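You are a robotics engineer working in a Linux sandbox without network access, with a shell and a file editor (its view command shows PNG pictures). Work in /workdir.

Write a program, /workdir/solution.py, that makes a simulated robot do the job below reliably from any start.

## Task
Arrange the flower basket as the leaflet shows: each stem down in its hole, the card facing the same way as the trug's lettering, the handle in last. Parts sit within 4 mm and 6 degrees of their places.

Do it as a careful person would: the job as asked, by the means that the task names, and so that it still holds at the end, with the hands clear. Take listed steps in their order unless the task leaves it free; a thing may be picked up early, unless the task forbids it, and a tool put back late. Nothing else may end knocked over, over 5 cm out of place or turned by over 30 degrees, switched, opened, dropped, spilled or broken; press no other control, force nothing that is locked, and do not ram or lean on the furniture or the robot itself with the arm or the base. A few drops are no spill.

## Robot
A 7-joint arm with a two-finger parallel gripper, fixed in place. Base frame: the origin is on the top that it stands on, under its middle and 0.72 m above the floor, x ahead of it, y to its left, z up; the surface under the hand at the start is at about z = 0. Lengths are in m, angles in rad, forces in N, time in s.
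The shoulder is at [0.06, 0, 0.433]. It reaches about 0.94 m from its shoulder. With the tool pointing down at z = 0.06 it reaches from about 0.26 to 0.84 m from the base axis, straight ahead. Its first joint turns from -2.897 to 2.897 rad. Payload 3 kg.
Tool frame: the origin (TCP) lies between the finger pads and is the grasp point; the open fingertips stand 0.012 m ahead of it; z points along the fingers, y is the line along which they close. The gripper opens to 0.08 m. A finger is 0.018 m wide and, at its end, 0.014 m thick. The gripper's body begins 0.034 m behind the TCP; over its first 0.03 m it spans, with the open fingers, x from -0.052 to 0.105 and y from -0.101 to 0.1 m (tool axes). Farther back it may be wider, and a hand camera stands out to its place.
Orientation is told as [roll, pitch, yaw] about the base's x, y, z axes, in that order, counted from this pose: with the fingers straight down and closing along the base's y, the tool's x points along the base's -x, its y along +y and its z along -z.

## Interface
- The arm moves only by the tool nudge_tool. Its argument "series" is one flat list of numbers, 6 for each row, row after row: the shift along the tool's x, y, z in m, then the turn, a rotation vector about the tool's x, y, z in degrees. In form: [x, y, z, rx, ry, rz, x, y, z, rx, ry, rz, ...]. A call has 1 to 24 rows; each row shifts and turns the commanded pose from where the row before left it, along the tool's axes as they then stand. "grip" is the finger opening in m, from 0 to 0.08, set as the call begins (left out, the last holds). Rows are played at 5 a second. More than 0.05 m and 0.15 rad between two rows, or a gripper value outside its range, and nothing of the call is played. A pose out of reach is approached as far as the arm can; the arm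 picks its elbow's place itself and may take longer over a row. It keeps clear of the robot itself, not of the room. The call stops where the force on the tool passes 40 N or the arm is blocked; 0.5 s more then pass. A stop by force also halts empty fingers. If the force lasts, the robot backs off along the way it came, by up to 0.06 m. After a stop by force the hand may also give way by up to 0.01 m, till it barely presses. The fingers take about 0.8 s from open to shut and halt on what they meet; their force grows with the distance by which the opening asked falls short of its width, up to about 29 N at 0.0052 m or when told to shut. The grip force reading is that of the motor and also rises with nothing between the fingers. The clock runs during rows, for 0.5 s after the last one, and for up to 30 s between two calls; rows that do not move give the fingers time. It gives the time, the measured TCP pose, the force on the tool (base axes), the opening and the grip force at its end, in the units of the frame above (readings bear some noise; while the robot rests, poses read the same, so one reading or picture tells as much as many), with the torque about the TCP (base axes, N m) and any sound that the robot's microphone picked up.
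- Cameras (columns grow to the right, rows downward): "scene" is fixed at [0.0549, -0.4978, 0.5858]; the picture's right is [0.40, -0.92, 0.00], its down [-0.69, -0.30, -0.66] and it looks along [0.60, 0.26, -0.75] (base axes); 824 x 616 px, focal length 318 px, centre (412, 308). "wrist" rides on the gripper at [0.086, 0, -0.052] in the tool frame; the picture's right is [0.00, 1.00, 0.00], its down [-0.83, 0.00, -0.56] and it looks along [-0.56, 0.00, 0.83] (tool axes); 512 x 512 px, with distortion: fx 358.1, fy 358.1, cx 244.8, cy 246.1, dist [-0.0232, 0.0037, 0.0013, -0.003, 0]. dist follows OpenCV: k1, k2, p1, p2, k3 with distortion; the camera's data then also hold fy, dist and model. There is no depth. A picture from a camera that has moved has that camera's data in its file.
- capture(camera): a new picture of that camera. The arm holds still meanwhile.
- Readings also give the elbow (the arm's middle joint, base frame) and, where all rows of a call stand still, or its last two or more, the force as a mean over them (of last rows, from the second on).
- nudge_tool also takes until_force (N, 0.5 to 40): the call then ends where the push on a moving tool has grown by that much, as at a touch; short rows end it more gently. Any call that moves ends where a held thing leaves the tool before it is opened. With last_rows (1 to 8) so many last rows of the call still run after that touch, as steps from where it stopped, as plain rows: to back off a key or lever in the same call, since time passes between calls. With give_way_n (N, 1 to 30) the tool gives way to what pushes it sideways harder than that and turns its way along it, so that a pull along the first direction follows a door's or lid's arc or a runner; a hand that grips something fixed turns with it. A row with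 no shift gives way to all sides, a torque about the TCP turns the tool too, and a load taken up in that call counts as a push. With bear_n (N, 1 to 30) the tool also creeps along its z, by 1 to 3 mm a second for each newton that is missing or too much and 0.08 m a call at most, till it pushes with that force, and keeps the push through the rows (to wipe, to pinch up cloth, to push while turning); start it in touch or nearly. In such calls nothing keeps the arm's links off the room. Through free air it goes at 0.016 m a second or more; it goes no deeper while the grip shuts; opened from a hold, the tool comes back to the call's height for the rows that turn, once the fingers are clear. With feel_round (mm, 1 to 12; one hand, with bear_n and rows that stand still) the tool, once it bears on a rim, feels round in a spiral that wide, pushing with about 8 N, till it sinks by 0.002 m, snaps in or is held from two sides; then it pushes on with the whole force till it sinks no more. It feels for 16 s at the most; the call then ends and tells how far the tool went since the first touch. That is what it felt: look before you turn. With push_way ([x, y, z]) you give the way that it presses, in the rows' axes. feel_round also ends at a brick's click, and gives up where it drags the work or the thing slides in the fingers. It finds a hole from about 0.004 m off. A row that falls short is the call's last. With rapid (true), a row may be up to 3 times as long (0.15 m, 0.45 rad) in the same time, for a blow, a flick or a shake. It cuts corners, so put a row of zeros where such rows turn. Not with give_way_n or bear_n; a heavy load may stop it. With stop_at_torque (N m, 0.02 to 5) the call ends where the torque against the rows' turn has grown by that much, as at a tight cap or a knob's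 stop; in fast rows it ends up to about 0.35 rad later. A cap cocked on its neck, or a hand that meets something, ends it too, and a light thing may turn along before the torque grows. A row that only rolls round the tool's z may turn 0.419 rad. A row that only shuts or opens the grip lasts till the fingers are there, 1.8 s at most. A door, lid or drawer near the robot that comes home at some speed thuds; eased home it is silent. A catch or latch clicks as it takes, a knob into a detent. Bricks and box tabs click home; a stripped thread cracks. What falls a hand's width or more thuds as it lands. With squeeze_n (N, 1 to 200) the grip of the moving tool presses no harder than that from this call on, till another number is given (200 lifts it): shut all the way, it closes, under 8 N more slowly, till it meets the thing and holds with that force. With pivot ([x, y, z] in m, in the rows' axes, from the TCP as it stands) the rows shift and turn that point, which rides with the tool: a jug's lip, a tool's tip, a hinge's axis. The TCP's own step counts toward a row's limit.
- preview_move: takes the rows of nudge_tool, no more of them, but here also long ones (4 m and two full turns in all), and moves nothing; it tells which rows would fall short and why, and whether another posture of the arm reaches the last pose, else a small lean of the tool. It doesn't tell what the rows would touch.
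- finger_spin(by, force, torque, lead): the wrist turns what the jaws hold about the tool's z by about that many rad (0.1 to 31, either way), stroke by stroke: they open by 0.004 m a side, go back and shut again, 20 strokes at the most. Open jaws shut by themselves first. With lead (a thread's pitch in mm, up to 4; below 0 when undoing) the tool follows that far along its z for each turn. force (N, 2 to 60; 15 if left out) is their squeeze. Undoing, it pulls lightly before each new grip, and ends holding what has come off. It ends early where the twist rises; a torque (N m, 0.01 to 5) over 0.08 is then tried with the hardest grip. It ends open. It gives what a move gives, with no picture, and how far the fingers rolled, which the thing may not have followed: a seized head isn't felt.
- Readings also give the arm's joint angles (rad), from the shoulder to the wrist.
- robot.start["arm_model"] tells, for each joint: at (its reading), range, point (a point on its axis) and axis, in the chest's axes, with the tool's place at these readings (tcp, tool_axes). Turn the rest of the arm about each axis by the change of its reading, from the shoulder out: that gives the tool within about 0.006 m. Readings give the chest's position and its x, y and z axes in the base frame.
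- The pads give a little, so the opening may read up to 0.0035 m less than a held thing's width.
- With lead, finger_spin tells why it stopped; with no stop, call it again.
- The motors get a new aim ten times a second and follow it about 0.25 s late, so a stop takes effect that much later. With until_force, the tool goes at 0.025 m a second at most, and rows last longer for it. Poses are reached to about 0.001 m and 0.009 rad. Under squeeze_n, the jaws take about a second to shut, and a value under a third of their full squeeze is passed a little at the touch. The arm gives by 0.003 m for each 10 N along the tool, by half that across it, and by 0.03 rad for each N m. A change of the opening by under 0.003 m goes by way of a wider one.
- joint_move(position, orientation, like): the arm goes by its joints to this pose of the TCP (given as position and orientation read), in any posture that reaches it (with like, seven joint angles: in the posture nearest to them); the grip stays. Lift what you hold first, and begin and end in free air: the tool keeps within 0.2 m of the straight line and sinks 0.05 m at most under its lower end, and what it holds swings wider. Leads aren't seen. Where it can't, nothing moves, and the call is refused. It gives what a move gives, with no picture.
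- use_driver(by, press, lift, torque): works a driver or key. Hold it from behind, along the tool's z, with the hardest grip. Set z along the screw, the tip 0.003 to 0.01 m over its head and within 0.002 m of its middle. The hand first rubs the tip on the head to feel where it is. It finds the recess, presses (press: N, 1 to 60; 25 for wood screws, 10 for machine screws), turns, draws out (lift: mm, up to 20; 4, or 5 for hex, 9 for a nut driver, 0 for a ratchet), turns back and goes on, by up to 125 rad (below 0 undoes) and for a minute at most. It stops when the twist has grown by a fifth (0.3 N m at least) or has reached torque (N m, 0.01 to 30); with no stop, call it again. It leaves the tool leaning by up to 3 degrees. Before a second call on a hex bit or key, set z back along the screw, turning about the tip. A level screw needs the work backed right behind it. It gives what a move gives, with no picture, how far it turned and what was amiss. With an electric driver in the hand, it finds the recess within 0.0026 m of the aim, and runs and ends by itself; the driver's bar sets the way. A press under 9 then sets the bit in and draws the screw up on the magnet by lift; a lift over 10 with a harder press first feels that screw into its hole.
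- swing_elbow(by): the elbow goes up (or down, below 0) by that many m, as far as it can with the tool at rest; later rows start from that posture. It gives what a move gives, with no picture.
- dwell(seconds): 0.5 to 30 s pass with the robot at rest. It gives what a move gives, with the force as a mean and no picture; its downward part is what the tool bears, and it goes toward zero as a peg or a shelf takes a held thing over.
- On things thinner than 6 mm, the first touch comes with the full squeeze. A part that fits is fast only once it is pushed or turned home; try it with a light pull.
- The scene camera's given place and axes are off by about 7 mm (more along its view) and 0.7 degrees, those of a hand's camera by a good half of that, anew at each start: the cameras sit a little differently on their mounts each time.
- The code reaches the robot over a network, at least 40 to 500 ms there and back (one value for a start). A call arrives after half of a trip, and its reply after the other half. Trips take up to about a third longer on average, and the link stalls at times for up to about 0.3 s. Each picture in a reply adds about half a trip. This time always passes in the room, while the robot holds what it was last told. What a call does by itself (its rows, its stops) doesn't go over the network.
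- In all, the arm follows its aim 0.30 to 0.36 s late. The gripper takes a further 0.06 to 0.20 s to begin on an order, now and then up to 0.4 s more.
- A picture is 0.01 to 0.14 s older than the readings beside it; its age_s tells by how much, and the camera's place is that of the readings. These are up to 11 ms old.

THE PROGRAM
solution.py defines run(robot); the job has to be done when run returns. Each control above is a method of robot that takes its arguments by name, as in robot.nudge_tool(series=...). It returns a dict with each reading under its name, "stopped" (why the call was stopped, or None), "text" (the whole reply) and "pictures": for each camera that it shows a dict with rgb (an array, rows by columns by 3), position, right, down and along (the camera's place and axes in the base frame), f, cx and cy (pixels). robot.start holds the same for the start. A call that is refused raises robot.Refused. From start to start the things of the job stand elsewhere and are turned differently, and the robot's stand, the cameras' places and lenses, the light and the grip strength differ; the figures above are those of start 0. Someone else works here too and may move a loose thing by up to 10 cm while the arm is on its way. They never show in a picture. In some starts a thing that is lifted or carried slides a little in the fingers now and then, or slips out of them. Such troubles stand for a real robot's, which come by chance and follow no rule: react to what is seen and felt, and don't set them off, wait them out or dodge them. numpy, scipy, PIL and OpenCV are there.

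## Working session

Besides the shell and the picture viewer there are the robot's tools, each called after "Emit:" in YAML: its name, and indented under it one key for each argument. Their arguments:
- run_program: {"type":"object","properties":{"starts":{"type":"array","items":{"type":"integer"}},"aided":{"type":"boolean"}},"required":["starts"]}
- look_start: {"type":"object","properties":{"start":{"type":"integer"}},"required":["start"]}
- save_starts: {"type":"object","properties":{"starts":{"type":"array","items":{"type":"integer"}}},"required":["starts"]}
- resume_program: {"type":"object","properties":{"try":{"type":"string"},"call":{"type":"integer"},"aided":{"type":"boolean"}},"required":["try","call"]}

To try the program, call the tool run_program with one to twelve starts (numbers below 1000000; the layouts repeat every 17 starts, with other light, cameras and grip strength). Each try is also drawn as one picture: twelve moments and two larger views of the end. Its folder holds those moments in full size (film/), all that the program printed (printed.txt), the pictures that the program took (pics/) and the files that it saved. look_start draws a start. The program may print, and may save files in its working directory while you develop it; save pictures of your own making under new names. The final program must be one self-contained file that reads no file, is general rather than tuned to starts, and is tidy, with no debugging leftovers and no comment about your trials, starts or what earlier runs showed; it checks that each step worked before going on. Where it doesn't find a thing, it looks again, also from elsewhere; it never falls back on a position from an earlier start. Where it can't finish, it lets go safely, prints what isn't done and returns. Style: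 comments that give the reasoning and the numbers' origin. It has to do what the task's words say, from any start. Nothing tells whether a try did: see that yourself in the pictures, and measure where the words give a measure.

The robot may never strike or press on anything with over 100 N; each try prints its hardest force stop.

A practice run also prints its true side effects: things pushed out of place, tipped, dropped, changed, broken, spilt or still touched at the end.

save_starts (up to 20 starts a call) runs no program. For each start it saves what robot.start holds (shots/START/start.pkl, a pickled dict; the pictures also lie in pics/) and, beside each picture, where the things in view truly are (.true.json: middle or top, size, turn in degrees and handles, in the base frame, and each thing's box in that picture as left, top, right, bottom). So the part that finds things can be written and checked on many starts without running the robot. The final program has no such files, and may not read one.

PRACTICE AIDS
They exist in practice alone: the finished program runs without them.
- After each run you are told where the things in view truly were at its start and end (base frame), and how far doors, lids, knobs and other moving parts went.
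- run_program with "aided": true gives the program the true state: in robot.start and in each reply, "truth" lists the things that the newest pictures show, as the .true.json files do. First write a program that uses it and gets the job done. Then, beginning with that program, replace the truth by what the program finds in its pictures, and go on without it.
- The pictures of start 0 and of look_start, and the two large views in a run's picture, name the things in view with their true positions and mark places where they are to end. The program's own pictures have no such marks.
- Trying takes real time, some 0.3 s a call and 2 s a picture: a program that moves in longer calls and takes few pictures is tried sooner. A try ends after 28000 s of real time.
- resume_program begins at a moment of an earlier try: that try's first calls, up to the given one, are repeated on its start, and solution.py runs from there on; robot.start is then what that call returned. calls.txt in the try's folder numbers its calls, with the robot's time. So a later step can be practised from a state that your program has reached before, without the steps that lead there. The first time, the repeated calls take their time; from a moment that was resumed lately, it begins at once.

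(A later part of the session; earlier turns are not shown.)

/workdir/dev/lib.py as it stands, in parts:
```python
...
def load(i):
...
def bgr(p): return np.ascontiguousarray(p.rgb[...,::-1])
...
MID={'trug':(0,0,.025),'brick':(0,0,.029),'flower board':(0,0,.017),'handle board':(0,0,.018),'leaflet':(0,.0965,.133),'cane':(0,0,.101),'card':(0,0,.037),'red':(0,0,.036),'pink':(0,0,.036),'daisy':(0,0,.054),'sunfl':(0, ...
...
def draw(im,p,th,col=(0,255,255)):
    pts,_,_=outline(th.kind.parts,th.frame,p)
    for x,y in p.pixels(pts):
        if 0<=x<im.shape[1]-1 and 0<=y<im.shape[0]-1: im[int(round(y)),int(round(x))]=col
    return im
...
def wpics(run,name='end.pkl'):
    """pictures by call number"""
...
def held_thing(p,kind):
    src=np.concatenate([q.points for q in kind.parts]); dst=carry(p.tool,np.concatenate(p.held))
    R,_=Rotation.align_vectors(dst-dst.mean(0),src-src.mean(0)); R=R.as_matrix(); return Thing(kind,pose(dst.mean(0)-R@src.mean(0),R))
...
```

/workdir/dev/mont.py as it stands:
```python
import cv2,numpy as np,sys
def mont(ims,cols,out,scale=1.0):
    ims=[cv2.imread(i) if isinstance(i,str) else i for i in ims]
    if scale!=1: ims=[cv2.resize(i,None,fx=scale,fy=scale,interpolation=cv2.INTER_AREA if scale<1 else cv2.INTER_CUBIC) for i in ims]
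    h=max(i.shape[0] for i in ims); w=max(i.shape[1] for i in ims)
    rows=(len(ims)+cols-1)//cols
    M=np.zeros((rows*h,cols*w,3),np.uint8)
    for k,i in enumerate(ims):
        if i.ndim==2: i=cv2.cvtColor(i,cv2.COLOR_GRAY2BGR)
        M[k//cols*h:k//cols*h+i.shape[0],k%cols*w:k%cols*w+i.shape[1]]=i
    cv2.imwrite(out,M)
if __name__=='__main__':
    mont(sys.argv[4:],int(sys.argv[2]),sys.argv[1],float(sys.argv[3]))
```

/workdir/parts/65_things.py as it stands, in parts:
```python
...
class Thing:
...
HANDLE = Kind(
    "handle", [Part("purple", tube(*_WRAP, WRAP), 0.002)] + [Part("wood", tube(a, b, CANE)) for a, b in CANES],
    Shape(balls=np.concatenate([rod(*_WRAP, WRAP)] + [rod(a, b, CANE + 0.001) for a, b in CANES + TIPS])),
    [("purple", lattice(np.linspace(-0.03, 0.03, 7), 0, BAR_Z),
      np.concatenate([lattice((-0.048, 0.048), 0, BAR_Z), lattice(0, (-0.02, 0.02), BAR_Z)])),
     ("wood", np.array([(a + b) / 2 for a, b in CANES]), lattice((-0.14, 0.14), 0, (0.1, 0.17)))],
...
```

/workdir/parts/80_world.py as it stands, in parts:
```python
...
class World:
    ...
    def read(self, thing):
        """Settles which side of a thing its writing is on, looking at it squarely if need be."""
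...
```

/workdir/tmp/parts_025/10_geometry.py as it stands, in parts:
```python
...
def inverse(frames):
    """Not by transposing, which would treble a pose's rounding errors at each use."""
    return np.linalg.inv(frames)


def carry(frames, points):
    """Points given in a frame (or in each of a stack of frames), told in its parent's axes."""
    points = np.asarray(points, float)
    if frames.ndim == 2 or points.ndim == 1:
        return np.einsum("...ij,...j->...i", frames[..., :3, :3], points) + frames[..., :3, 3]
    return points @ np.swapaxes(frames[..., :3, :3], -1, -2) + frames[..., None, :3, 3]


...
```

```bash
cd /workdir; cat parts/30_arm.py; cat dev/x_run.py dev/x_exp.py
```

```text
# ---------------------------------------------------------------------------------------------
# The arm: its kinematics, ways between poses, and the calls that move it.
# ---------------------------------------------------------------------------------------------

OPEN = 0.08
FULL, GENTLE = 200, 4  # squeezes: all that the motor gives (29 N), and some 100 times a flower's weight
SWING_ROOMS = (0.025, 0.012)  # to leave round a long move: as a rule, and in a tight corner
# Straight moves from a pose: their length, the posture after them, and the poses at their ends.
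Way = namedtuple("Way", "length joints stops")


class Chain:
    """Forward and inverse kinematics from the arm model that the robot gives."""

    SPARE = 0.06  # rad to keep from a joint's ends; the model is good to about 0.01 rad
    # The robot refuses joint moves with the elbow folded or the upper arm back farther than this,
    # and, with a load, with the wrist bent less than this.
    FOLDED, BACK, BENT = 2.7, -0.85, 0.2

    def __init__(self, start):
        model = start["arm_model"]
        chest = pose(start["chest position"], np.transpose(start["chest axes"]))
        self.rest = np.array(model["at"])
        self.low, self.high = np.transpose(model["range"])
        # The easy range keeps off the joints' ends, and off the straight wrist, where two axes line up.
        self.easy = self.low + 0.45, self.high - 0.45
        self.easy[0][5] = 0.35
        self.low[3] = 0.5  # the arm is at full stretch with the elbow at 0.47 rad; past that it would stick
        self.axes = unit(np.array(model["axis"]) @ chest[:3, :3].T)
        self.points = carry(chest, model["point"])
        self.tool = chest @ pose(model["tcp"], np.transpose(model["tool_axes"]))
        self.crosses = np.cross(np.eye(3), self.axes[:, None])
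        # Balls round the links, each with the joint it rides on: upper arm, elbow, forearm,
        # wrist. The forearm's flat half and the wrist's cap lie on the right of the arm.
        shoulder, upper, elbow, wrist = self.points[1:5]
        left, along = self.axes[5], self.axes[4]
        self.links = [(2, rod((shoulder + upper) / 2, upper, 0.07)),
                      (3, rod(elbow - 0.05 * self.axes[3], elbow + 0.05 * self.axes[3], 0.07)),
                      (4, rod(wrist - 0.33 * along, wrist - 0.2 * along, 0.065)),
                      (4, rod(wrist - 0.2 * along - 0.05 * left, wrist - 0.08 * left, 0.045)),
                      (5, rod(wrist - 0.07 * left, wrist, 0.058))]

    def motions(self, joints):
        """How each link has moved from the model's posture: n x 7 poses."""
        angle = (joints - self.rest)[..., None, None]
        rotation = np.eye(3) + np.sin(angle) * self.crosses \
            + (1 - np.cos(angle)) * (self.crosses @ self.crosses)
        result = pose(self.points - (rotation @ self.points[..., None])[..., 0], rotation)
        for joint in range(1, 7):
            result[:, joint] = result[:, joint - 1] @ result[:, joint]
        return result

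    def forward(self, joints):
        return self.motions(joints)[:, 6] @ self.tool

    def link_balls(self, joints):
        moved = self.motions(joints)
        middles = np.concatenate([carry(moved[:, j], balls[:, :3]) for j, balls in self.links], 1)
        return middles, np.concatenate([balls[:, 3] for _, balls in self.links])

    def strain(self, joints):
        """A cost that is low for postures with the elbow up and all joints in their easy range."""
        return 6 * norm(joints - np.clip(joints, *self.easy)) ** 2 \
            + 0.12 * joints[..., 2] ** 2 + 0.04 * joints[..., 4] ** 2 \
            + 4 * np.maximum(0.75 - joints[..., 3], 0) + 2 * np.maximum(self.BACK - joints[..., 1], 0)

    def solve(self, joints, tools, rounds, ease=0.0):
        """Damped least-squares steps toward the tool poses, and whether each got there. With
        ease the elbow also swings to less strain; without, it moves least, as the robot's does.
        A joint that begins nearer to its end than it should be may stay there."""
        low, high = np.minimum(self.low + self.SPARE, joints), np.maximum(self.high - self.SPARE, joints)
        beyond, stuck = (joints < self.low + self.SPARE) | (joints > self.high - self.SPARE), False
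        for _ in range(rounds):
            moved = self.motions(joints)
            now = moved[:, 6] @ self.tool
            axes = (moved[..., :3, :3] @ self.axes[..., None])[..., 0]
            points = (moved[..., :3, :3] @ self.points[..., None])[..., 0] + moved[..., :3, 3]
            # Turns count as the shift they cause 0.3 m away.
            columns = np.concatenate([np.cross(axes, now[:, None, :3, 3] - points), 0.3 * axes], -1)
            columns[stuck] = 0
            turn = turn_of(tools[:, :3, :3] @ np.swapaxes(now[:, :3, :3], 1, 2))
            error = np.concatenate([tools[:, :3, 3] - now[:, :3, 3], 0.3 * turn], -1)
            wish = ease * (3 * (np.clip(joints, *self.easy) - joints) - joints * (0, 0, 0.12, 0, 0.04, 0, 0))
            rows = np.swapaxes(columns, 1, 2)
            damping = (2e-5 + 0.05 * (error ** 2).sum(-1))[:, None, None] * np.eye(6)
            wanted = error[..., None] - rows @ wish[..., None]
            step = wish + (columns @ np.linalg.solve(rows @ columns + damping, wanted))[..., 0]
            step /= np.maximum(np.abs(step).max(-1, keepdims=True) / 0.5, 1)
            joints = np.clip(joints + step, low, high)
            stuck = beyond & ((joints == low) | (joints == high))
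        length, angle = gap_between(self.forward(joints), tools)
        return joints, (length < 0.0015) & (angle < 0.01)

    def postures(self, tools, now):
        """Postures for each tool pose, from several first guesses: n x guesses x 7, and which hold."""
        shapes = np.array([(0, 0.2, 0, 2.2, 0, 0.8, 0), (0.6, 0.3, -0.7, 2.2, 1.2, 1.0, 0),
                           (-0.6, 0.3, 0.7, 2.2, -1.2, 1.0, 0), (0.9, 0.6, -1.2, 2.3, -1.3, 0.8, 0),
                           (-0.9, 0.6, 1.2, 2.3, 1.3, 0.8, 0)])
        wrist = carry(tools, (0.0, 0.0, -0.2)) - self.points[0]
        guess = np.tile(shapes, (len(tools), 1, 1))
        guess[..., 0] += np.arctan2(wrist[:, 1], wrist[:, 0])[:, None]
        guess = np.concatenate([guess, np.tile(now, (len(tools), 1, 1))], 1).reshape(-1, 7)
        goals = np.repeat(tools, len(shapes) + 1, 0)
        # The last joint starts at the roll that fits best, taken within its range.
        left = np.swapaxes(self.forward(guess)[:, :3, :3], 1, 2) @ goals[:, :3, :3]
        roll = guess[:, 6] + np.arctan2(left[:, 1, 0] - left[:, 0, 1], left[:, 0, 0] + left[:, 1, 1])
        middle = (self.low[6] + self.high[6]) / 2
        guess[:, 6] = (roll - middle + np.pi) % (2 * np.pi) - np.pi + middle
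        guess = np.clip(guess, self.low + self.SPARE, self.high - self.SPARE)
        joints, _ = self.solve(guess, goals, 22, ease=0.35)
        joints, good = self.solve(joints, goals, 5)
        return joints.reshape(len(tools), -1, 7), good.reshape(len(tools), -1)

    def track(self, joints, way):
        """The postures along a row of close poses, or None if the arm cannot follow it."""
        result, joints = [], joints[None]
        for tool in way:
            after, good = self.solve(joints, tool[None], 3)
            if not good[0] or np.abs(after - joints).max() > 0.45:
                return None
            joints = after
            result.append(joints[0])
        return np.array(result)


class Arm:
    """The robot, with its last readings and the pose that it was last told."""

    def __init__(self, robot):
        self.robot, self.chain = robot, Chain(robot.start)
        self.load = NO_BALLS  # what the hand holds, in the tool's axes
        self.refused = np.zeros((0, 7))  # the postures between which the robot would not swing
        self.chance = np.random.default_rng(0)
        self._read(robot.start)
        self.aim, self.opening = self.tool, self.width

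    def _read(self, reply):
        rotation = Rotation.from_euler("xyz", reply["orientation"]).as_matrix() @ TOOL_DOWN
        self.tool = pose(reply["position"], rotation)
        self.joints = np.array(reply["joint angles"])
        self.width, self.force = reply["grip_width"], np.array(reply["wrist_force"])
        self.stopped = reply["stopped"]

    # -- Calls ---------------------------------------------------------------------------------

    def _play(self, way, rest=1, **options):
        """Plays close poses as rows, then rests; tells whether the tool got there unhindered."""
        way = np.concatenate([way, np.repeat(way[-1:], rest, 0)])
        for first in range(0, len(way), 24):
            part = way[first:first + 24]
            steps = inverse(np.concatenate([self.aim[None], part[:-1]])) @ part
            rows = np.column_stack([steps[:, :3, 3], np.degrees(turn_of(steps[:, :3, :3]))])
            self._read(self.robot.nudge_tool(series=rows.round(6).ravel().tolist(), **options))
            self.aim = part[-1]
            if self.stopped:
                break
        length, angle = gap_between(self.aim, self.tool)
        if self.stopped or length > 0.006 or angle > 0.04:
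            self.aim = self.tool
            return False
        return True

    def line(self, *stops, step=0.035, **options):
        """Goes straight from stop to stop at step m a row (a row lasts 0.2 s)."""
        corners = [self.aim, *stops]
        turn = min(0.13, 4 * step)
        return self._play(np.concatenate([straight(a, b, step, turn)
                                          for a, b in zip(corners, corners[1:])]), **options)

    def shift(self, offset, **options):
        return self.line(shifted(self.aim, offset), **options)

    def trim(self, goal, point):
        """Brings the tool to goal, as judged at a point that rides with it. Joint friction leaves
        about 0.7 mm after any move, and a full correction overshoots, so it makes 70 % at a time."""
        for _ in range(4):
            at = carry(self.tool, point)
            shift, turn = carry(goal, point) - at, turn_of(goal[:3, :3] @ self.tool[:3, :3].T)
            if norm(shift * (1, 1, 0.5)) < 0.0004 and norm(turn) < 0.004:
                break
            self.line(pose(at + 0.7 * shift, spin(0.7 * turn)) @ pose(-at) @ self.aim)

    def grip(self, opening, squeeze=FULL):
        """Sets the opening and waits for the fingers; returns the width that they then read."""
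        self.opening = float(np.clip(opening, 0, OPEN))
        for _ in range(1 if squeeze == FULL else 5):  # they shut slowly for a gentle squeeze
            before = self.width
            self._play(self.aim[None], rest=0, grip=self.opening, squeeze_n=squeeze)
            if abs(self.width - before) < 0.001:
                break
        return self.width

    def bear(self, force):
        """Creeps along the fingers for 2.4 s, till they press with a force."""
        self._play(self.aim[None], rest=11, bear_n=force)
        self.aim = self.tool

    def swing(self, joints, tool):
        """Goes by the joints to a pose; tells whether it got there in the posture asked."""
        with warnings.catch_warnings(action="ignore"):  # at a pitch of 90 degrees any roll will do
            angles = Rotation.from_matrix(tool[:3, :3] @ TOOL_DOWN).as_euler("xyz")
        try:
            self._read(self.robot.joint_move(position=tool[:3, 3].tolist(),
                                             orientation=angles.tolist(), like=joints.tolist()))
        except self.robot.Refused:
            self.stopped = None
            self.refused = np.vstack([self.refused, self.joints, joints])
            return False
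        arrived = not self.stopped and gap_between(tool, self.tool)[0] < 0.006
        self.aim = tool if arrived else self.tool
        return arrived

    # -- Ways ----------------------------------------------------------------------------------

    def body_gap(self, joints, obstacles):
        """What is left between the arm's links and the obstacles, beyond the room they need."""
        middles, radii = self.chain.link_balls(joints)
        others = Obstacles(shape for shape in obstacles.shapes if shape is not STAND)
        gap = (others.point_gap(middles) - radii).min(1) - ARM_ROOM
        # Only the forearm and the wrist can swing down to the stand.
        far = len(self.chain.links[0][1]) + len(self.chain.links[1][1])
        to_stand = (Obstacles([STAND]).point_gap(middles[:, far:]) - radii[far:]).min(1)
        return np.minimum(gap, to_stand)

    def shuns(self, joints):
        """Whether a posture is no good for a swing to begin or end in."""
        return joints[3] > Chain.FOLDED or joints[1] < Chain.BACK \
            or len(self.load) > 0 and joints[5] < Chain.BENT \
            or (np.abs(self.refused - joints).max(1) < 0.12).any()

    def _gaps(self, tools, joints, obstacles):
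        hand = hand_boxes(max(self.opening, self.width))
        return np.minimum.reduce([obstacles.hand_gap(tools, hand), self.body_gap(joints, obstacles),
                                  obstacles.load_gap(tools, self.load)])

    def _straight_way(self, joints, start, end, obstacles, room):
        """The posture after a straight move that keeps room from the obstacles, else None.
        Near an end that is itself closer than that, the move only has to come no closer."""
        way = np.concatenate([start[None], straight(start, end, 0.015, 0.08)])
        from_start, to_end = (norm(way[:, :3, 3] - each[:3, 3]) for each in (start, end))

        def keeps_off(gaps):
            need = np.minimum(min(gaps[0], 0.001) + 0.06 * from_start, min(gaps[-1], 0.001) + 0.06 * to_end)
            return (gaps >= np.minimum(need.clip(max=max(gaps[0], gaps[-1])) - 0.001, room)).all()

        if not keeps_off(obstacles.hand_gap(way, hand_boxes(max(self.opening, self.width)))) \
                or not keeps_off(obstacles.load_gap(way, self.load)):
            return None
        postures = self.chain.track(joints, way)
        return postures[-1] if postures is not None and keeps_off(self.body_gap(postures, obstacles)) else None

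    def _swing_clear(self, start, end, obstacles, room):
        count = int(np.abs(end - start).max() / (2 * room)) + 2  # a link's end goes up to 0.9 m a rad
        postures = np.linspace(start, end, count)
        return all(self._gaps(self.chain.forward(part), part, obstacles).min() > room
                   for part in (postures[len(postures) // 9::len(postures) // 4 + 1], postures))

    def _legs(self, start, end):
        """A swing as legs. The robot refuses one that strays 0.2 m from the line or dips 0.05 m,
        so those are split."""
        tools = self.chain.forward(np.linspace(start, end, 21))
        places = tools[:, :3, 3]
        if norm(places - np.linspace(places[0], places[-1], 21)).max() < 0.13 \
                and places[:, 2].min() > min(places[0, 2], places[-1, 2]) - 0.03:
            return [(end, tools[-1])]
        return self._legs(start, (start + end) / 2) + self._legs((start + end) / 2, end)

    def holding(self, width, load):
        """The arm as it would be with another opening and load, to plan with."""
        other = copy.copy(self)
        other.opening, other.width, other.load = width, width, load
        return other

    def exits(self, joints, tool, obstacles, room=SWING_ROOMS[0]):
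        """Yields the Ways to free air that lie straight from a pose, nearest first. Up is tried
        first, then back, then aslant."""
        inward = unit((self.chain.points[0] - tool[:3, 3]) * (1, 1, 0))
        inward *= np.clip(4 * norm((tool[:3, 3] - self.chain.points[0])[:2]) - 1.8, -0.4, 0.6)
        ways = unit([UP, UP - 0.4 * tool[:3, 2], UP + inward, -tool[:3, 2], *cone(0.6, 1.1, count=8)])
        hand = hand_boxes(max(self.opening, self.width))
        for length in (0.0, 0.07, 0.14, 0.22, 0.32):
            ends = shifted(tool, length * ways[:None if length else 1])
            ends = ends[np.minimum(obstacles.hand_gap(ends, hand), obstacles.load_gap(ends, self.load)) > room + 0.002]
            for end in ends:
                after = self._straight_way(joints, tool, end, obstacles, 0.008)
                if after is not None and self._gaps(end[None], after[None], obstacles)[0] > room + 0.002:
                    yield Way(length, after, [tool, end] if length else [tool])
                    break

    def _detours(self, obstacles, room):
        """Ways to free air with a bend in them, for where the arm has none that is straight."""
        found = []
        for length, way in itertools.product((0.03, 0.07, 0.14), cone(0, 0.7, 1.5, count=6)):
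            bend = shifted(self.aim, length * way)
            joints = self._straight_way(self.joints, self.aim, bend, obstacles, 0.002)
            if joints is not None and len(found) < 3 and self._gaps(bend[None], joints[None], obstacles) \
                    > min(self._gaps(self.aim[None], self.joints[None], obstacles), 0.002) - 0.001:
                found += [Way(length + out.length, out.joints, [self.aim, *out.stops])
                          for out in itertools.islice(self.exits(joints, bend, obstacles, room), 1)]
        return found

    def lowest(self, tool):
        """The height of the lowest point of the hand and its load at a pose."""
        middles, halves, _ = hand_boxes(max(self.opening, self.width))
        return tool[2, 3] + min((middles @ tool[2, :3] - halves @ np.abs(tool[2, :3])).min(),
                                (self.load[:, :3] @ tool[2, :3] - self.load[:, 3]).min(initial=0))

    def withdraw(self, obstacles, height=0.0):
        """Goes straight out to free air, and on up, if it can, till the hand is well over a height."""
        _, joints, stops = next(self.exits(self.joints, self.aim, obstacles), (0, self.joints, [self.aim]))
        end, lack = stops[-1], height + 0.04 - self.lowest(stops[-1])
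        for rise in np.array([1, 0.6, 0.3] if lack > 0.005 and height else []) * lack:
            after = self._straight_way(joints, end, shifted(end, rise * UP), obstacles, 0.012)
            if after is not None and self.chain.strain(after) < self.chain.strain(joints) + 0.4 \
                    and self._gaps(shifted(end, rise * UP)[None], after[None], obstacles)[0] > 0.027:
                stops.append(shifted(end, rise * UP))
                break
        if len(stops) > 1:
            self.line(*stops[1:], step=0.025)

    def _branches(self, tree, other, obstacles, room):
        """Yields new Ways for a tree of them, roomiest first. Each goes on from the nearest one's
        end toward one of the other tree's ends, or toward a posture with the hand high."""
        ends, theirs = (np.array([way.joints for way in each]) for each in (tree, other))
        aims = np.concatenate([each[self.chance.integers(len(each), size=16)] for each in (ends, theirs)])
        aims[::2, 1:6] = -0.1, 0, 2, 0, 1.2
        aims += self.chance.normal(0, 0.4, aims.shape)
        nearest = norm(aims[:, None] - ends).argmin(1)
        steps = np.clip(aims, self.chain.low + 0.2, self.chain.high - 0.2) - ends[nearest]
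        steps *= self.chance.uniform(0.15, 0.7, (len(aims), 1)) / np.abs(steps).max(1, keepdims=True)
        tools = self.chain.forward(ends[nearest] + steps)
        gaps = self._gaps(tools, ends[nearest] + steps, obstacles)
        for index in cheapest(np.where(gaps > room, -gaps, np.inf))[:8]:
            length, joints, stops = tree[nearest[index]]
            after = self._straight_way(joints, stops[-1], tools[index], obstacles, room)
            if after is not None and self._gaps(tools[index][None], after[None], obstacles)[0] > room:
                yield Way(length + 0.2, after, stops + [tools[index]])

    def _meetings(self, trees, obstacles, room):
        """Yields pairs of Ways, one from each of two trees, with clear air between their ends. When
        the first ones are used up, the trees grow toward each other by turns."""
        pairs = sorted(itertools.product(*trees), key=lambda pair: pair[0].length + pair[1].length)
        for side in (0, 1) * 15 * all(trees):
            yield from ((out, into) for out, into in pairs if self._swing_clear(out.joints, into.joints, obstacles, room))
            new, other = list(self._branches(trees[side], trees[1 - side], obstacles, room)), trees[1 - side]
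            trees[side] += new
            pairs = [(way, meets)[::1 - 2 * side] for way in new[:4] for meets in sorted(
                other, key=lambda each: norm(each.joints - way.joints) + 2 * self.shuns(each.joints))[:2]]

    def route(self, joints, tool, obstacles, onward=(), strain=0.3):
        """Legs to a pose, each a posture and the pose to swing to, or None and the poses to go
        straight through; None if there is no way. Without a swing the arm picks its own posture,
        which must add no more than some strain, and serve for the onward poses too."""

        def serves(stops, room):
            after = self.joints
            for start, end in zip(stops, stops[1:]):
                after = self._straight_way(after, start, end, obstacles, room)
                if after is None:
                    return False
            note("rows", after)
            return self.chain.strain(after) < self.chain.strain(joints) + strain \
                and self.follows(after, [tool, *onward], obstacles) is not None

        length, angle = gap_between(self.aim, tool)
        if length < 0.35 and angle < 1.7 and serves([self.aim, tool], 0.012):
            return [(None, [tool])]
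        for room in SWING_ROOMS:
            trees = [list(self.exits(*each, obstacles, room)) for each in ((self.joints, self.aim), (joints, tool))]
            trees[0], tries = trees[0] or self._detours(obstacles, room), 12
            for out, into in self._meetings(trees, obstacles, room):
                if not self.shuns(out.joints) and not self.shuns(into.joints) \
                        and self.follows(into.joints, [*into.stops[::-1], *onward], obstacles) is not None:
                    legs = self._legs(out.joints, into.joints)[:-1] + [(into.joints, into.stops[-1])]
                    return [(None, out.stops[1:]), *legs, (None, into.stops[-2::-1])]
                count = int(np.abs(into.joints - out.joints).max() / 0.3) + 2
                stops = [*out.stops, *self.chain.forward(np.linspace(out.joints, into.joints, count))[1:-1], *into.stops[::-1]]
                tries -= 1
                if tries >= 0 and serves(stops, 0.008):
                    return [(None, stops[1:])]
        return None

    def follows(self, joints, stops, obstacles):
        """The posture after going straight through some stops with the links clear, else None."""
        way = [stops[0][None]] + [straight(a, b, 0.02, 0.1) for a, b in zip(stops, stops[1:])]
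        postures = self.chain.track(joints, np.concatenate(way))
        return postures[-1] if postures is not None and self.body_gap(postures, obstacles).min() > 0 else None

    def go(self, joints, stops, obstacles, attempts):
        """Goes to the first of some stops, in a posture from which it can follow the rest; tells
        whether it got there. The robot refuses a swing that comes near anything, itself too, by a
        measure of its own; another way is then sought. A stop ends the move."""
        for attempt in range(attempts):
            legs = self.route(joints, stops[0], obstacles, stops[1:], strain=0.3 + 0.5 * attempt)
            if legs is None:
                note("no route", self.joints, joints)
                if attempt:
                    break
                continue
            arrived = all(not to or self.line(*to) if posture is None else self.swing(posture, to) for posture, to in legs)
            note("went", [len(to) if p is None else "S" for p, to in legs], arrived, self.joints)
            if arrived and self.follows(self.joints, stops, obstacles) is not None:
                return True
            if self.stopped:
                break
        return False

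    def reachable(self, tools, obstacles, effort=0.1):
        """For each pose the best posture and its cost (infinite where there is none)."""
        joints, good = self.chain.postures(tools, self.joints)
        cost = self.chain.strain(joints) + effort * np.abs(joints - self.joints).max(-1)
        gap = np.full(good.shape, -1.0)
        gap[good] = self.body_gap(joints[good], obstacles)
        cost = np.where(gap > 0, cost + 20 * np.maximum(0.02 - gap, 0), np.inf)
        best = cost.argmin(1)
        return joints[np.arange(len(tools)), best], cost.min(1)

    def go_to_any(self, tools, costs, obstacles, height):
        """Goes to the cheapest of some poses that is clear, within reach and over a height, if
        there is one. It keeps over that height on the way too, unless it cannot rise to it."""
        wider = Obstacles(obstacles.shapes + [slab(height)])
        self.withdraw(obstacles, height)
        on_the_way = wider if self.lowest(self.aim) > height + 0.03 else obstacles
        gap = np.minimum(wider.hand_gap(tools, hand_boxes(max(self.opening, self.width))),
                         wider.load_gap(tools, self.load))
        costs = np.where(gap > 0.015, costs + 10 * np.maximum(0.03 - gap, 0), np.inf)
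        order = cheapest(costs)

        def choices():
            for first in range(0, min(len(order), 400), 80):
                batch = order[first:first + 80]
                joints, strain = self.reachable(tools[batch], wider)
                yield from ((joints[best], tools[batch[best]]) for best in cheapest(costs[batch] + strain)[:2])

        return any(self.go(joints, [tool], on_the_way, 2) for joints, tool in itertools.islice(choices(), 3))

def nm(h):
    H=h.tool; lean=np.degrees(np.arccos(np.clip(-H[2,2],-1,1)))*(1 if H[2,0]<1e-6 else -1)
    return ('rim' if abs(H[2,1])>0.95 else '%d'%round(lean))+'/w%.0f/z%.0f/o%.0f%s'%(1000*h.width,1000*h.point[2],1000*h.opening,'R'*h.rough)
def _key(start): return '%.4f %.4f %.3f'%(start['position'][0],start['position'][1],start['pictures']['wrist']['f'])
def run(robot):
    robot=_Spy(robot); job=Job(robot); world=job.world
    try:
        C=_pickle.loads(_CACHE).get(_key(robot.start)) if '_CACHE' in globals() else None
        if C:
            K={k.name:k for k in (*PARTS,TRUG,RACK,BOARD,LEAFLET)}
            world.things=[Thing(K[n],np.array(f)) for n,f in C['things']]; world.walls=Shape([(np.array(a),np.array(b)) for a,b in C['walls']]); world.unseen=0.08
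            job.eyes.wrist.error=np.array(C['error']); job.eyes.wrist.balance=np.array(C['balance'])
        else:
            world.survey(); _dump(world,'world.pkl')
        for t in world.things: note('START',t)
        job.build()
    except Exception as e: note(_tb.format_exc()); print('EXC',repr(e)[:100])
    try: job.finish()
    except Exception as e: note(_tb.format_exc()); print('EXC2',repr(e)[:100])
    for t in world.things: note('FINAL',t)
    note('cpu',_time.process_time())
    print('undone',len(job.basket.undone()) if world.all_of(TRUG) else 12,'cpu %.0f'%_time.process_time(),'calls',_S['calls'])
    _dump(world,'end.pkl')

_build=Job.build
def _build2(self):
    w,arm,hand=self.world,self.arm,self.hand; rng=np.random.default_rng(int(1e6*abs(arm.tool[0,3]))%1000)
    Job.save_hemmed_in=lambda s:None
    _gr=gauge_rigid; globals()['gauge_rigid']=lambda th,*a:(th.frame,True)
    keep=HOLDS[HANDLE]
    for rolls,lean in (((0,),-33),((45,-45),-33),((45,-45),-15),((45,-45),0)):
        HOLDS[HANDLE]=[hold_at((0,0,BAR_Z),2*WRAP,0.04,0,lean,r) for r in rolls]
        try:
            th=w.one(HANDLE); plan=self.transfer(th,STEPS[-1]); note('EXP handle',rolls,lean,plan and plan[0])
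            if plan:
                hand.pick(th,*plan[1:]); hand.set_in(self.basket,IN_BLOCK[HANDLE])
        except Mishap as m:
            note('MISHAP',m)
            for p in m.places: w.review(p)
            break
    HOLDS[HANDLE]=keep; globals()['gauge_rigid']=_gr
    _adv=Job.advance
    def adv(s,slot):
        if STEPS.index(slot)>1: raise Trouble('exp end')
        return _adv(s,slot)
    Job.advance=adv
    _sh=Hand._show; todo=[0]
    def sh(s,move):
        r=_sh(s,move)
        if todo[0] and w.held.kind is CARD:
            if rng.random()<0.4: s._go(move.joints,move.stops)
            todo[0]=0; note('EXP DROP',carry(inverse(w.one(TRUG).frame),arm.tool[:3,3])); arm.grip(0.06); arm.grip(0); s.keep()
        return r
    Hand._show=sh
    todo[0]=1
    try: _build(self)
    except Trouble as t: note('EXP RESULT',t); print(t)
Job.build=_build2
```

```bash
cd /workdir; cat tmp/h9.py; echo -----; cat tmp/k2.py; echo -----; cat dev/x_log.py; echo ----; cat dev/lib.py
```

```text
exec(open('dev/lib.py').read())
fn='tmp/gh.pkl'
if os.path.exists(fn) and len(sys.argv)<2: D=pickle.load(open(fn,'rb'))
else:
    D=pickle.load(open(fn,'rb')) if os.path.exists(fn) else []; have={(r,c) for r,c,*_ in D}
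    for d in sorted(glob.glob('runs/'+sys.argv[1])):
        calls=[int(l[1:].split('|')[0]) for l in open(d+'/log.txt') if 'gauge <handle' in l]
        if not calls: continue
        P,W=wpics(d[5:])
        for c in calls[:4]:
            if (d[5:],c) not in have: D.append((d[5:],c,P[c],P[c].tool@inverse(P[calls[0]].tool)@held_thing(P[calls[0]],HANDLE).frame,[t for t in P[c].truth if 'cane' in t['name']][:1]))
    pickle.dump(D,open(fn,'wb'))
if __name__=='__main__' and 'h9' in sys.argv[0]:
  ims=[]
  for r,c,p,f,t in D:
    g=inverse(f)@p.tool; e=1000*(t[0]['centre']-carry(f,MID['cane']))@f[:3,:3]
    print(r,c,np.round(g[:3,2],2),'true-prior',np.round(e,1),t[0]['tilt'],p.width)
    ims.append(draw(bgr(p).copy(),p,Thing(HANDLE,f))[:,100:400])
  mont(ims,7,'tmp/a.png')
-----
exec(open('tmp/h9.py').read())
rng=np.random.default_rng(0)
for r,c,p,f,t in D:
    g=inverse(f)@p.tool; lean=np.degrees(np.arcsin(g[2,0]/max(abs(g[1,1]),.5)))
    if lean<-5: continue
    m,h,_=hand_boxes(p.width,body=False); fingers=Obstacles([Shape(list(zip(p.tool@pose(m),h)))]); p.clear[:]=255
    pivot=pose((0,0,BAR_Z),g[:3,:3]); out=[]
    for sl,tu in ((0,0),(0.004,0.06),(0.002,-0.1),(0.008,0.2)):
        f0=slipped(f,pivot,np.array([sl]),np.array([tu]))[0]; t0=time.process_time()
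        fr,ok=gauge_rigid(Thing(HANDLE,f0),pivot,p,fingers); out.append(str(np.round(1000*(carry(fr,MID['cane'])-t[0]['centre'])@f[:3,:3],1))+'!'*(not ok))
    print(r,c,np.round(g[:3,2],2),'prior',np.round(1000*(carry(f,MID['cane'])-t[0]['centre'])@f[:3,:3],1),*out,'%.1fs'%(time.process_time()-t0))
-----


# ---- development only ----
import pickle as _pickle, time as _time, traceback as _tb
np.set_printoptions(suppress=True,precision=4,linewidth=200)
_LOG=open('log.txt','w'); _S=dict(t=0.0,truth=[],calls=0,pics=[],cap=2300)
_MID={'trug':(0,0,.025),'brick':(0,0,.029),'flower board':(0,0,.017),'handle board':(0,0,.018),'leaflet':(0,.0965,.133),'handle':(0,0,.101),'card':(0,0,.037),'red rose':(0,0,.036),'pink rose':(0,0,.036),'daisy':(0,0,.054),'sunflower':(0,0,.071),'lavender':(0,0,.0725)}
_KEY={'handle':'cane','red rose':'red ch','pink rose':'pink ch','daisy':'daisy','sunflower':'sunfl','lavender':'lavender'}
def _vs(th):
    n=th.kind.name; c=carry(th.frame,_MID[n]); L=[t for t in _S['truth'] if _KEY.get(n,n) in t['name']]
    s='<%s %s z%s'%(n,np.round(c,3),np.round(th.frame[:3,2],2))
    if L:
        t=min(L,key=lambda t:norm(c-t['centre'])); e=1000*(c-t['centre'])
        s+=' err%s'%np.round(e,1) if norm(e)<40 else ' FALSE?'
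        s+=' dtilt%.0f'%(np.degrees(np.arccos(np.clip(th.frame[2,2],-1,1)))-t.get('tilt',0))
        if n in('trug','brick','card','handle','leaflet') or 'board' in n: s+=' dyaw%.1f'%((np.degrees(yaw_of(th.frame))-t['yaw']+180)%360-180)
    return s+'>'
def note(*words):
    def f(w):
        if isinstance(w,Thing): return _vs(w)
        if isinstance(w,(float,np.floating)): return '%.3g'%w
        return str(w)
    print('[%d|%.0f|%.0f]'%(_S['calls'],_S['t'],_time.process_time()),*map(f,words),file=_LOG,flush=True)
class _Spy:
    def __init__(s,robot): s.r=robot; s.Refused=robot.Refused; s.start=robot.start; s._take(robot.start)
    def _take(s,o):
        _S['t']=o.get('time',_S['t']) or _S['t']
        new=o.get('truth') or []
        names=[t['name'] for t in new]
        old=[u for u in _S['truth'] if u['name'] not in names or ('chenille' in u['name'] and 'sunfl' not in u['name'] and names.count(u['name'])<2 and all(t['name']!=u['name'] or norm(np.subtract(t['centre'],u['centre']))>0.004 for t in new))]
        _S['truth']=list(new)+old[:40]
    def __getattr__(s,name):
        def call(**k):
            _S['calls']+=1
            if _S['t']>_S['cap'] or _time.process_time()>1500: _S['cap']+=40; raise Trouble('dev cap')
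            try: o=getattr(s.r,name)(**k)
            except s.r.Refused as e:
                note('REFUSED',name,str(e)[:150],{a:np.round(b,3) for a,b in k.items() if a!='series'}); raise
            s._take(o)
            if name=='joint_move' and np.abs(np.subtract(o['joint angles'],k['like'])).max()>0.15: note('  POSTURE off',np.round(np.subtract(o['joint angles'],k['like']),2))
            if o.get('stopped'): note('  stopped',name,str(o['stopped'])[:90],o.get('wrist_force'))
            if o.get('sound') or 'thud' in o.get('text',''): note('  SOUND',[l for l in o.get('text','').split('\n') if 'thud' in l or 'sound' in l])
            return o
        return call
_snap=Eyes.shoot
def _snap2(self):
    p=_snap(self); p.call=_S['calls']; _S['pics'].append(dict(call=p.call,tool=self.arm.tool,width=self.arm.width,joints=self.arm.joints,truth=_S['truth'],held=self.held)); return p
Eyes.shoot=_snap2
def _dump(world,name):
    _pickle.dump(dict(things=[(t.kind.name,t.frame) for t in world.things],walls=tuple(world.walls),error=world.eyes.wrist.error,balance=world.eyes.wrist.balance,pics=_S['pics'],truth=_S['truth'],joints=world.arm.joints,call=_S['calls']),open(name,'wb'))
----
import glob,pickle,json,sys,os,time
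sys.path.insert(0,'/workdir/dev')
from mont import mont
for f in sorted(glob.glob('/workdir/parts/*.py')): exec(compile(open(f).read(),f,'exec'))
np.set_printoptions(suppress=True,linewidth=200,precision=4)
def blank_fingers(picture, tool, width):
    for middle, half, _ in zip(*hand_boxes(width, body=False)): picture.blank(carry(tool, corners(middle - half, middle + half)))
def start_of(i): return pickle.load(open(f'/workdir/shots/{i}/start.pkl','rb'))
DATA={int(d.split('start')[1].split('/')[0]):d for d in sorted(glob.glob('/workdir/runs/00[89]_start*/data.pkl'))}
def load(i):
    S=pickle.load(open(DATA[i],'rb')); w=Camera(); pics=[]; T=[]
    for s in S:
        s['data']['rgb']=cv2.imdecode(s['data']['rgb'],1)
        if s['cam']=='wrist':
            p=Picture(s['data'],w); p.tool=s['tool']; p.width=s['width']; p.tag=s['tag']; p.joints=s['joints']; blank_fingers(p,p.tool,p.width); pics.append(p)
        for t in s['truth']:
            if not any(t['name']==u['name'] and norm(np.subtract(t['centre'],u['centre']))<0.004 for u in T): T.append(t)
    return pics,T
def tframe(T,name):
    t=[t for t in T if name in t['name']][0]; return flat_pose(*t['centre'][:2],np.radians(t['yaw']),t['foot_top_z'][0])
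def bgr(p): return np.ascontiguousarray(p.rgb[...,::-1])
def crop(im,c,r,z=1):
    M=np.array([[z,0,r*z-c[0]*z],[0,z,r*z-c[1]*z]],float); return cv2.warpAffine(im,M,(int(2*r*z),int(2*r*z)),flags=cv2.INTER_CUBIC)
def cload(i):
    pics,T=load(i); pics[0].camera.error=pickle.load(open('/workdir/dev/cal.pkl','rb'))[i]; return pics,T
def rect(p,frame,u,v,xr,yr,res,grid=0.01,gain=1.0):
    """plane through frame's origin spanned by local axes u,v"""
    X,Y=np.meshgrid(np.arange(xr[0],xr[1],res),np.arange(yr[1],yr[0],-res))
    P=carry(frame,X[...,None]*np.array(u,float)+Y[...,None]*np.array(v,float))
    im=cv2.remap(bgr(p),p.pixels(P).astype(np.float32),None,cv2.INTER_CUBIC)
    im=np.clip(im*gain,0,255).astype(np.uint8)
    if grid:
        for x in np.arange(np.ceil(xr[0]/grid),xr[1]/grid):
            c=int(round((x*grid-xr[0])/res)); cv2.line(im,(c,0),(c,5),(0,255,255))
            if x%2==0: cv2.putText(im,'%d'%round(x*grid*1000),(c-10,15),0,0.3,(0,255,255))
            for y in np.arange(np.ceil(yr[0]/grid),yr[1]/grid):
                r=int(round((yr[1]-y*grid)/res)); im[min(r,im.shape[0]-1),min(c,im.shape[1]-1)]=(0,255,255)
        for y in np.arange(np.ceil(yr[0]/grid),yr[1]/grid):
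            r=int(round((yr[1]-y*grid)/res)); cv2.line(im,(0,r),(5,r),(0,255,255))
            if y%2==0: cv2.putText(im,'%d'%round(y*grid*1000),(6,r+3),0,0.3,(0,255,255))
    return im
KN={'trug':TRUG,'brick':BRICK,'flower board':RACK,'handle board':BOARD,'leaflet':LEAFLET,'cane':HANDLE,'card':CARD,'red':RED_ROSE,'pink':PINK_ROSE,'daisy':DAISY,'sunfl':SUNFLOWER,'laven':LAVENDER}
MID={'trug':(0,0,.025),'brick':(0,0,.029),'flower board':(0,0,.017),'handle board':(0,0,.018),'leaflet':(0,.0965,.133),'cane':(0,0,.101),'card':(0,0,.037),'red':(0,0,.036),'pink':(0,0,.036),'daisy':(0,0,.054),'sunfl':(0,0,.071),'laven':(0,0,.0725)}
def terr(T,n,th):
    c=carry(th.frame,MID[n]); L=[t for t in T if n in t['name'] or ('board' in n and 'board' in t['name'])]
    if not L: return None,None
    t=min(L,key=lambda t:norm(c-t['centre'])); return c-t['centre'],t
PAL={'blue':(255,100,0),'green':(0,200,0),'wood':(40,90,140),'yellow':(0,255,255),'purple':(255,0,160),'pink':(200,150,255),'red':(0,0,255),'pale':(255,255,255)}
def maskim(p):
    im=np.zeros(p.rgb.shape,np.float32)
    for k,c in PAL.items():
        m=p.mask(k)[...,None]/255.; im=im*(1-m)+m*np.array(c)
    return (im*(p.clear[...,None]>0)).astype(np.uint8)
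def draw(im,p,th,col=(0,255,255)):
    pts,_,_=outline(th.kind.parts,th.frame,p)
    for x,y in p.pixels(pts):
        if 0<=x<im.shape[1]-1 and 0<=y<im.shape[0]-1: im[int(round(y)),int(round(x))]=col
    return im
KINDS={k.name:k for k in KN.values()}
def rload(d,name='world.pkl'):
    d=d if '/' in d else '/workdir/runs/'+d
    W=pickle.load(open(d+'/'+name,'rb')); cam=Camera(); cam.error=W['error']; cam.balance=W['balance']; pics=[]
    files=sorted(glob.glob(d+'/pics/*_wrist.png'),key=lambda f:int(os.path.basename(f).split('_')[0]))
    for m,f in zip(W['pics'],files[1:]):
        j=json.load(open(f[:-3]+'json')); j['rgb']=cv2.imread(f)[...,::-1]
        p=Picture(j,cam); p.__dict__.update(m); blank_fingers(p,p.tool,p.width); pics.append(p)
    W['things']=[Thing(KINDS[n],f) for n,f in W['things']]
    return pics,W
def zoom(p,th,size=250,margin=1.25,mask=False,gain=1.0,col=(0,255,255),pts=None):
    px=p.pixels(th.points if pts is None else pts); c=(px.min(0)+px.max(0))/2; r=min(max((px.max(0)-px.min(0)).max()/2*margin,15),300); z=size/2/r
    M=np.array([[z,0,size/2-c[0]*z],[0,z,size/2-c[1]*z]]); im=cv2.warpAffine(maskim(p) if mask else np.clip(bgr(p)*gain,0,255).astype(np.uint8),M,(size,size),flags=cv2.INTER_CUBIC)
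    q=p.pixels(outline(th.kind.parts,th.frame,p)[0])@M[:,:2].T+M[:,2]
    for x,y in q: cv2.circle(im,(int(round(x)),int(round(y))),0,col,-1)
    cv2.putText(im,str(getattr(p,'call','')),(2,12),0,0.4,(255,255,255))
    return im
class FakeEyes: pass
def rworld(run,name='world.pkl'):
    pics,W=rload(run,name); st=start_of(int(run.split('start')[1])%17)
    class R: start=st
    arm=Arm(R); arm.joints=W['joints']; arm.tool=arm.aim=arm.chain.forward(arm.joints[None])[0]
    e=FakeEyes(); e.pictures=pics; w=World(arm,e); w.things=W['things']; w.walls=Shape(*W['walls']); w.truth=W['truth']; w.unseen=0.08
    return w
def wpics(run,name='end.pkl'):
    """pictures by call number"""
    d='/workdir/runs/'+run; W=pickle.load(open(d+'/'+name,'rb')); cam=Camera(); cam.error=W['error']; cam.balance=W['balance']; out={}
    files=sorted(glob.glob(d+'/pics/*_wrist.png'),key=lambda f:int(os.path.basename(f).split('_')[0]))[1:]
    js=[json.load(open(f[:-3]+'json')) for f in files]; i=0
    for m in W['pics']:
        eye=carry(m['tool'],(0.086,0,-0.052))
        while i<len(files) and norm(eye-js[i]['position'])>0.004: i+=1
        if i==len(files): break
        j=dict(js[i]); j['rgb']=cv2.imread(files[i])[...,::-1]; i+=1
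        p=Picture(j,cam); p.__dict__.update(m); blank_fingers(p,p.tool,p.width); out[m['call']]=p
    W['things']=[Thing(KINDS[n],f) for n,f in W['things']]
    return out,W
def held_thing(p,kind):
    src=np.concatenate([q.points for q in kind.parts]); dst=carry(p.tool,np.concatenate(p.held))
    R,_=Rotation.align_vectors(dst-dst.mean(0),src-src.mean(0)); R=R.as_matrix(); return Thing(kind,pose(dst.mean(0)-R@src.mean(0),R))
def topmap(things,c,r=0.3,size=500,walls=None,extra=()):
    im=np.full((size,size,3),60,np.uint8); s=size/2/r
    P=lambda p:(np.column_stack([size/2-(p[:,1]-c[1])*s,size/2-(p[:,0]-c[0])*s])).round().astype(np.int32)
    COL={'trug':(200,120,40),'brick':(40,160,40),'red rose':(0,0,255),'pink rose':(200,150,255),'daisy':(255,255,255),'sunflower':(0,230,255),'lavender':(255,60,170),'handle':(60,140,200),'card':(220,220,220),'leaflet':(180,180,180)}
    items=[(STAND,(110,110,110))]+([(walls,(30,30,90))] if walls else [])+[(t.shape(),COL.get(t.kind.name,(70,110,150))) for t in sorted(things,key=lambda t:t.kind not in CARRIERS)]+[(e,(0,255,0)) for e in extra]
    for sh,col in items:
        for f,h in sh.boxes:
            H=cv2.convexHull(P(carry(f,corners(-h,h))))
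            if col!=(0,255,0): cv2.fillConvexPoly(im,H,col)
            cv2.polylines(im,[H],True,(0,0,0) if col!=(0,255,0) else col,1)
        for b,p in zip(sh.balls,P(sh.balls[:,:3])): cv2.circle(im,tuple(map(int,p)),max(int(b[3]*s),1),col,-1)
    return im
def handshape(tool,opening):
    m,h,_=hand_boxes(opening); return Shape(list(zip(tool@pose(m),h)))
```

```bash
cd /workdir; export OMP_NUM_THREADS=1; cat > tmp/m1.py <<'E'
exec(open('dev/lib.py').read())
fn='tmp/gh27.pkl'
if os.path.exists(fn): D=pickle.load(open(fn,'rb'))
else:
    D=[]
    for d in sorted(glob.glob('runs/027*')):
        L=open(d+'/log.txt').read().split('\n'); calls=[]; fresh=False
        for l in L:
            if 'reached <handle' in l: fresh=True
            if 'gauge <handle' in l and fresh: calls.append(int(l[1:].split('|')[0])); fresh=False
        if not calls: continue
        P,W=wpics(d[5:])
        for c in calls: D.append((d[5:],c,P[c],held_thing(P[c],HANDLE).frame,[t for t in P[c].truth if 'cane' in t['name']][:1]))
    pickle.dump(D,open(fn,'wb'))
if 'm1' in sys.argv[0]:
  ims=[]
  for r,c,p,f,t in D:
    g=inverse(f)@p.tool; e=1000*(t[0]['centre']-carry(f,MID['cane']))@f[:3,:3]
    print(r,c,np.round(g[:3,2],2),'true-prior',np.round(e,1),t[0]['tilt'],p.width)
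    ims.append(cv2.resize(draw(bgr(p).copy(),p,Thing(HANDLE,f)),None,fx=.6,fy=.6,interpolation=cv2.INTER_AREA))
  mont(ims,5,'tmp/a.png')
E
python3 -W ignore tmp/m1.py
```

```text
027_start0 10 [-0.26  0.68 -0.68] true-prior [-0.4  0.2 -0.2] 1 0.0128
027_start0 32 [ 0.    0.71 -0.71] true-prior [ 0.9 -0.4 -0.5] 1 0.013
027_start1 13 [-0.26  0.68 -0.68] true-prior [ 1.2  0.2 -0.5] 0 0.0133
027_start1 32 [-0.    0.71 -0.71] true-prior [ 0.5  1.2 -0.5] 0 0.013
027_start11 11 [-0.26  0.68 -0.68] true-prior [-1.1  0.6 -0. ] 0 0.0131
027_start11 29 [ 0.    0.71 -0.71] true-prior [ 0.8 -0.  -0.4] 0 0.0129
027_start13 10 [-0.26  0.68 -0.68] true-prior [ 0.8 -0.8  0.4] 0 0.0131
027_start13 35 [ 0.   -0.71 -0.71] true-prior [-0.8  0.9  0.3] 0 0.0127
027_start2 11 [-0.26  0.68 -0.68] true-prior [ 0.   0.  -0.1] 0 0.0131
027_start2 33 [ 0.    0.71 -0.71] true-prior [ 0.4 -0.8  0.2] 0 0.0133
027_start3 11 [-0.26  0.68 -0.68] true-prior [-0.2 -0.6  0.4] 0 0.0127
027_start3 33 [-0.    0.71 -0.71] true-prior [ 0.  -0.4  0.2] 1 0.0129
027_start4 11 [-0.26  0.68 -0.68] true-prior [-1.  -0.1  0.5] 0 0.0129
027_start4 41 [-0.    0.71 -0.71] true-prior [-0.8  0.5  0.3] 1 0.0129
027_start5 11 [-0.26  0.68 -0.68] true-prior [-0.9 -0.4 -0.4] 0 0.0132
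027_start5 30 [ 0.    0.71 -0.71] true-prior [-0.6 -0.5  0.2] 0 0.0131
027_start8 10 [-0.26  0.68 -0.68] true-prior [-0.2 -0.  -0.8] 0 0.013
027_start8 35 [-0.   -0.71 -0.71] true-prior [ 0.2  0.5 -0. ] 1 0.013
027_start83 11 [-0.26  0.68 -0.68] true-prior [-0.1 -0.8  0.3] 0 0.013
```

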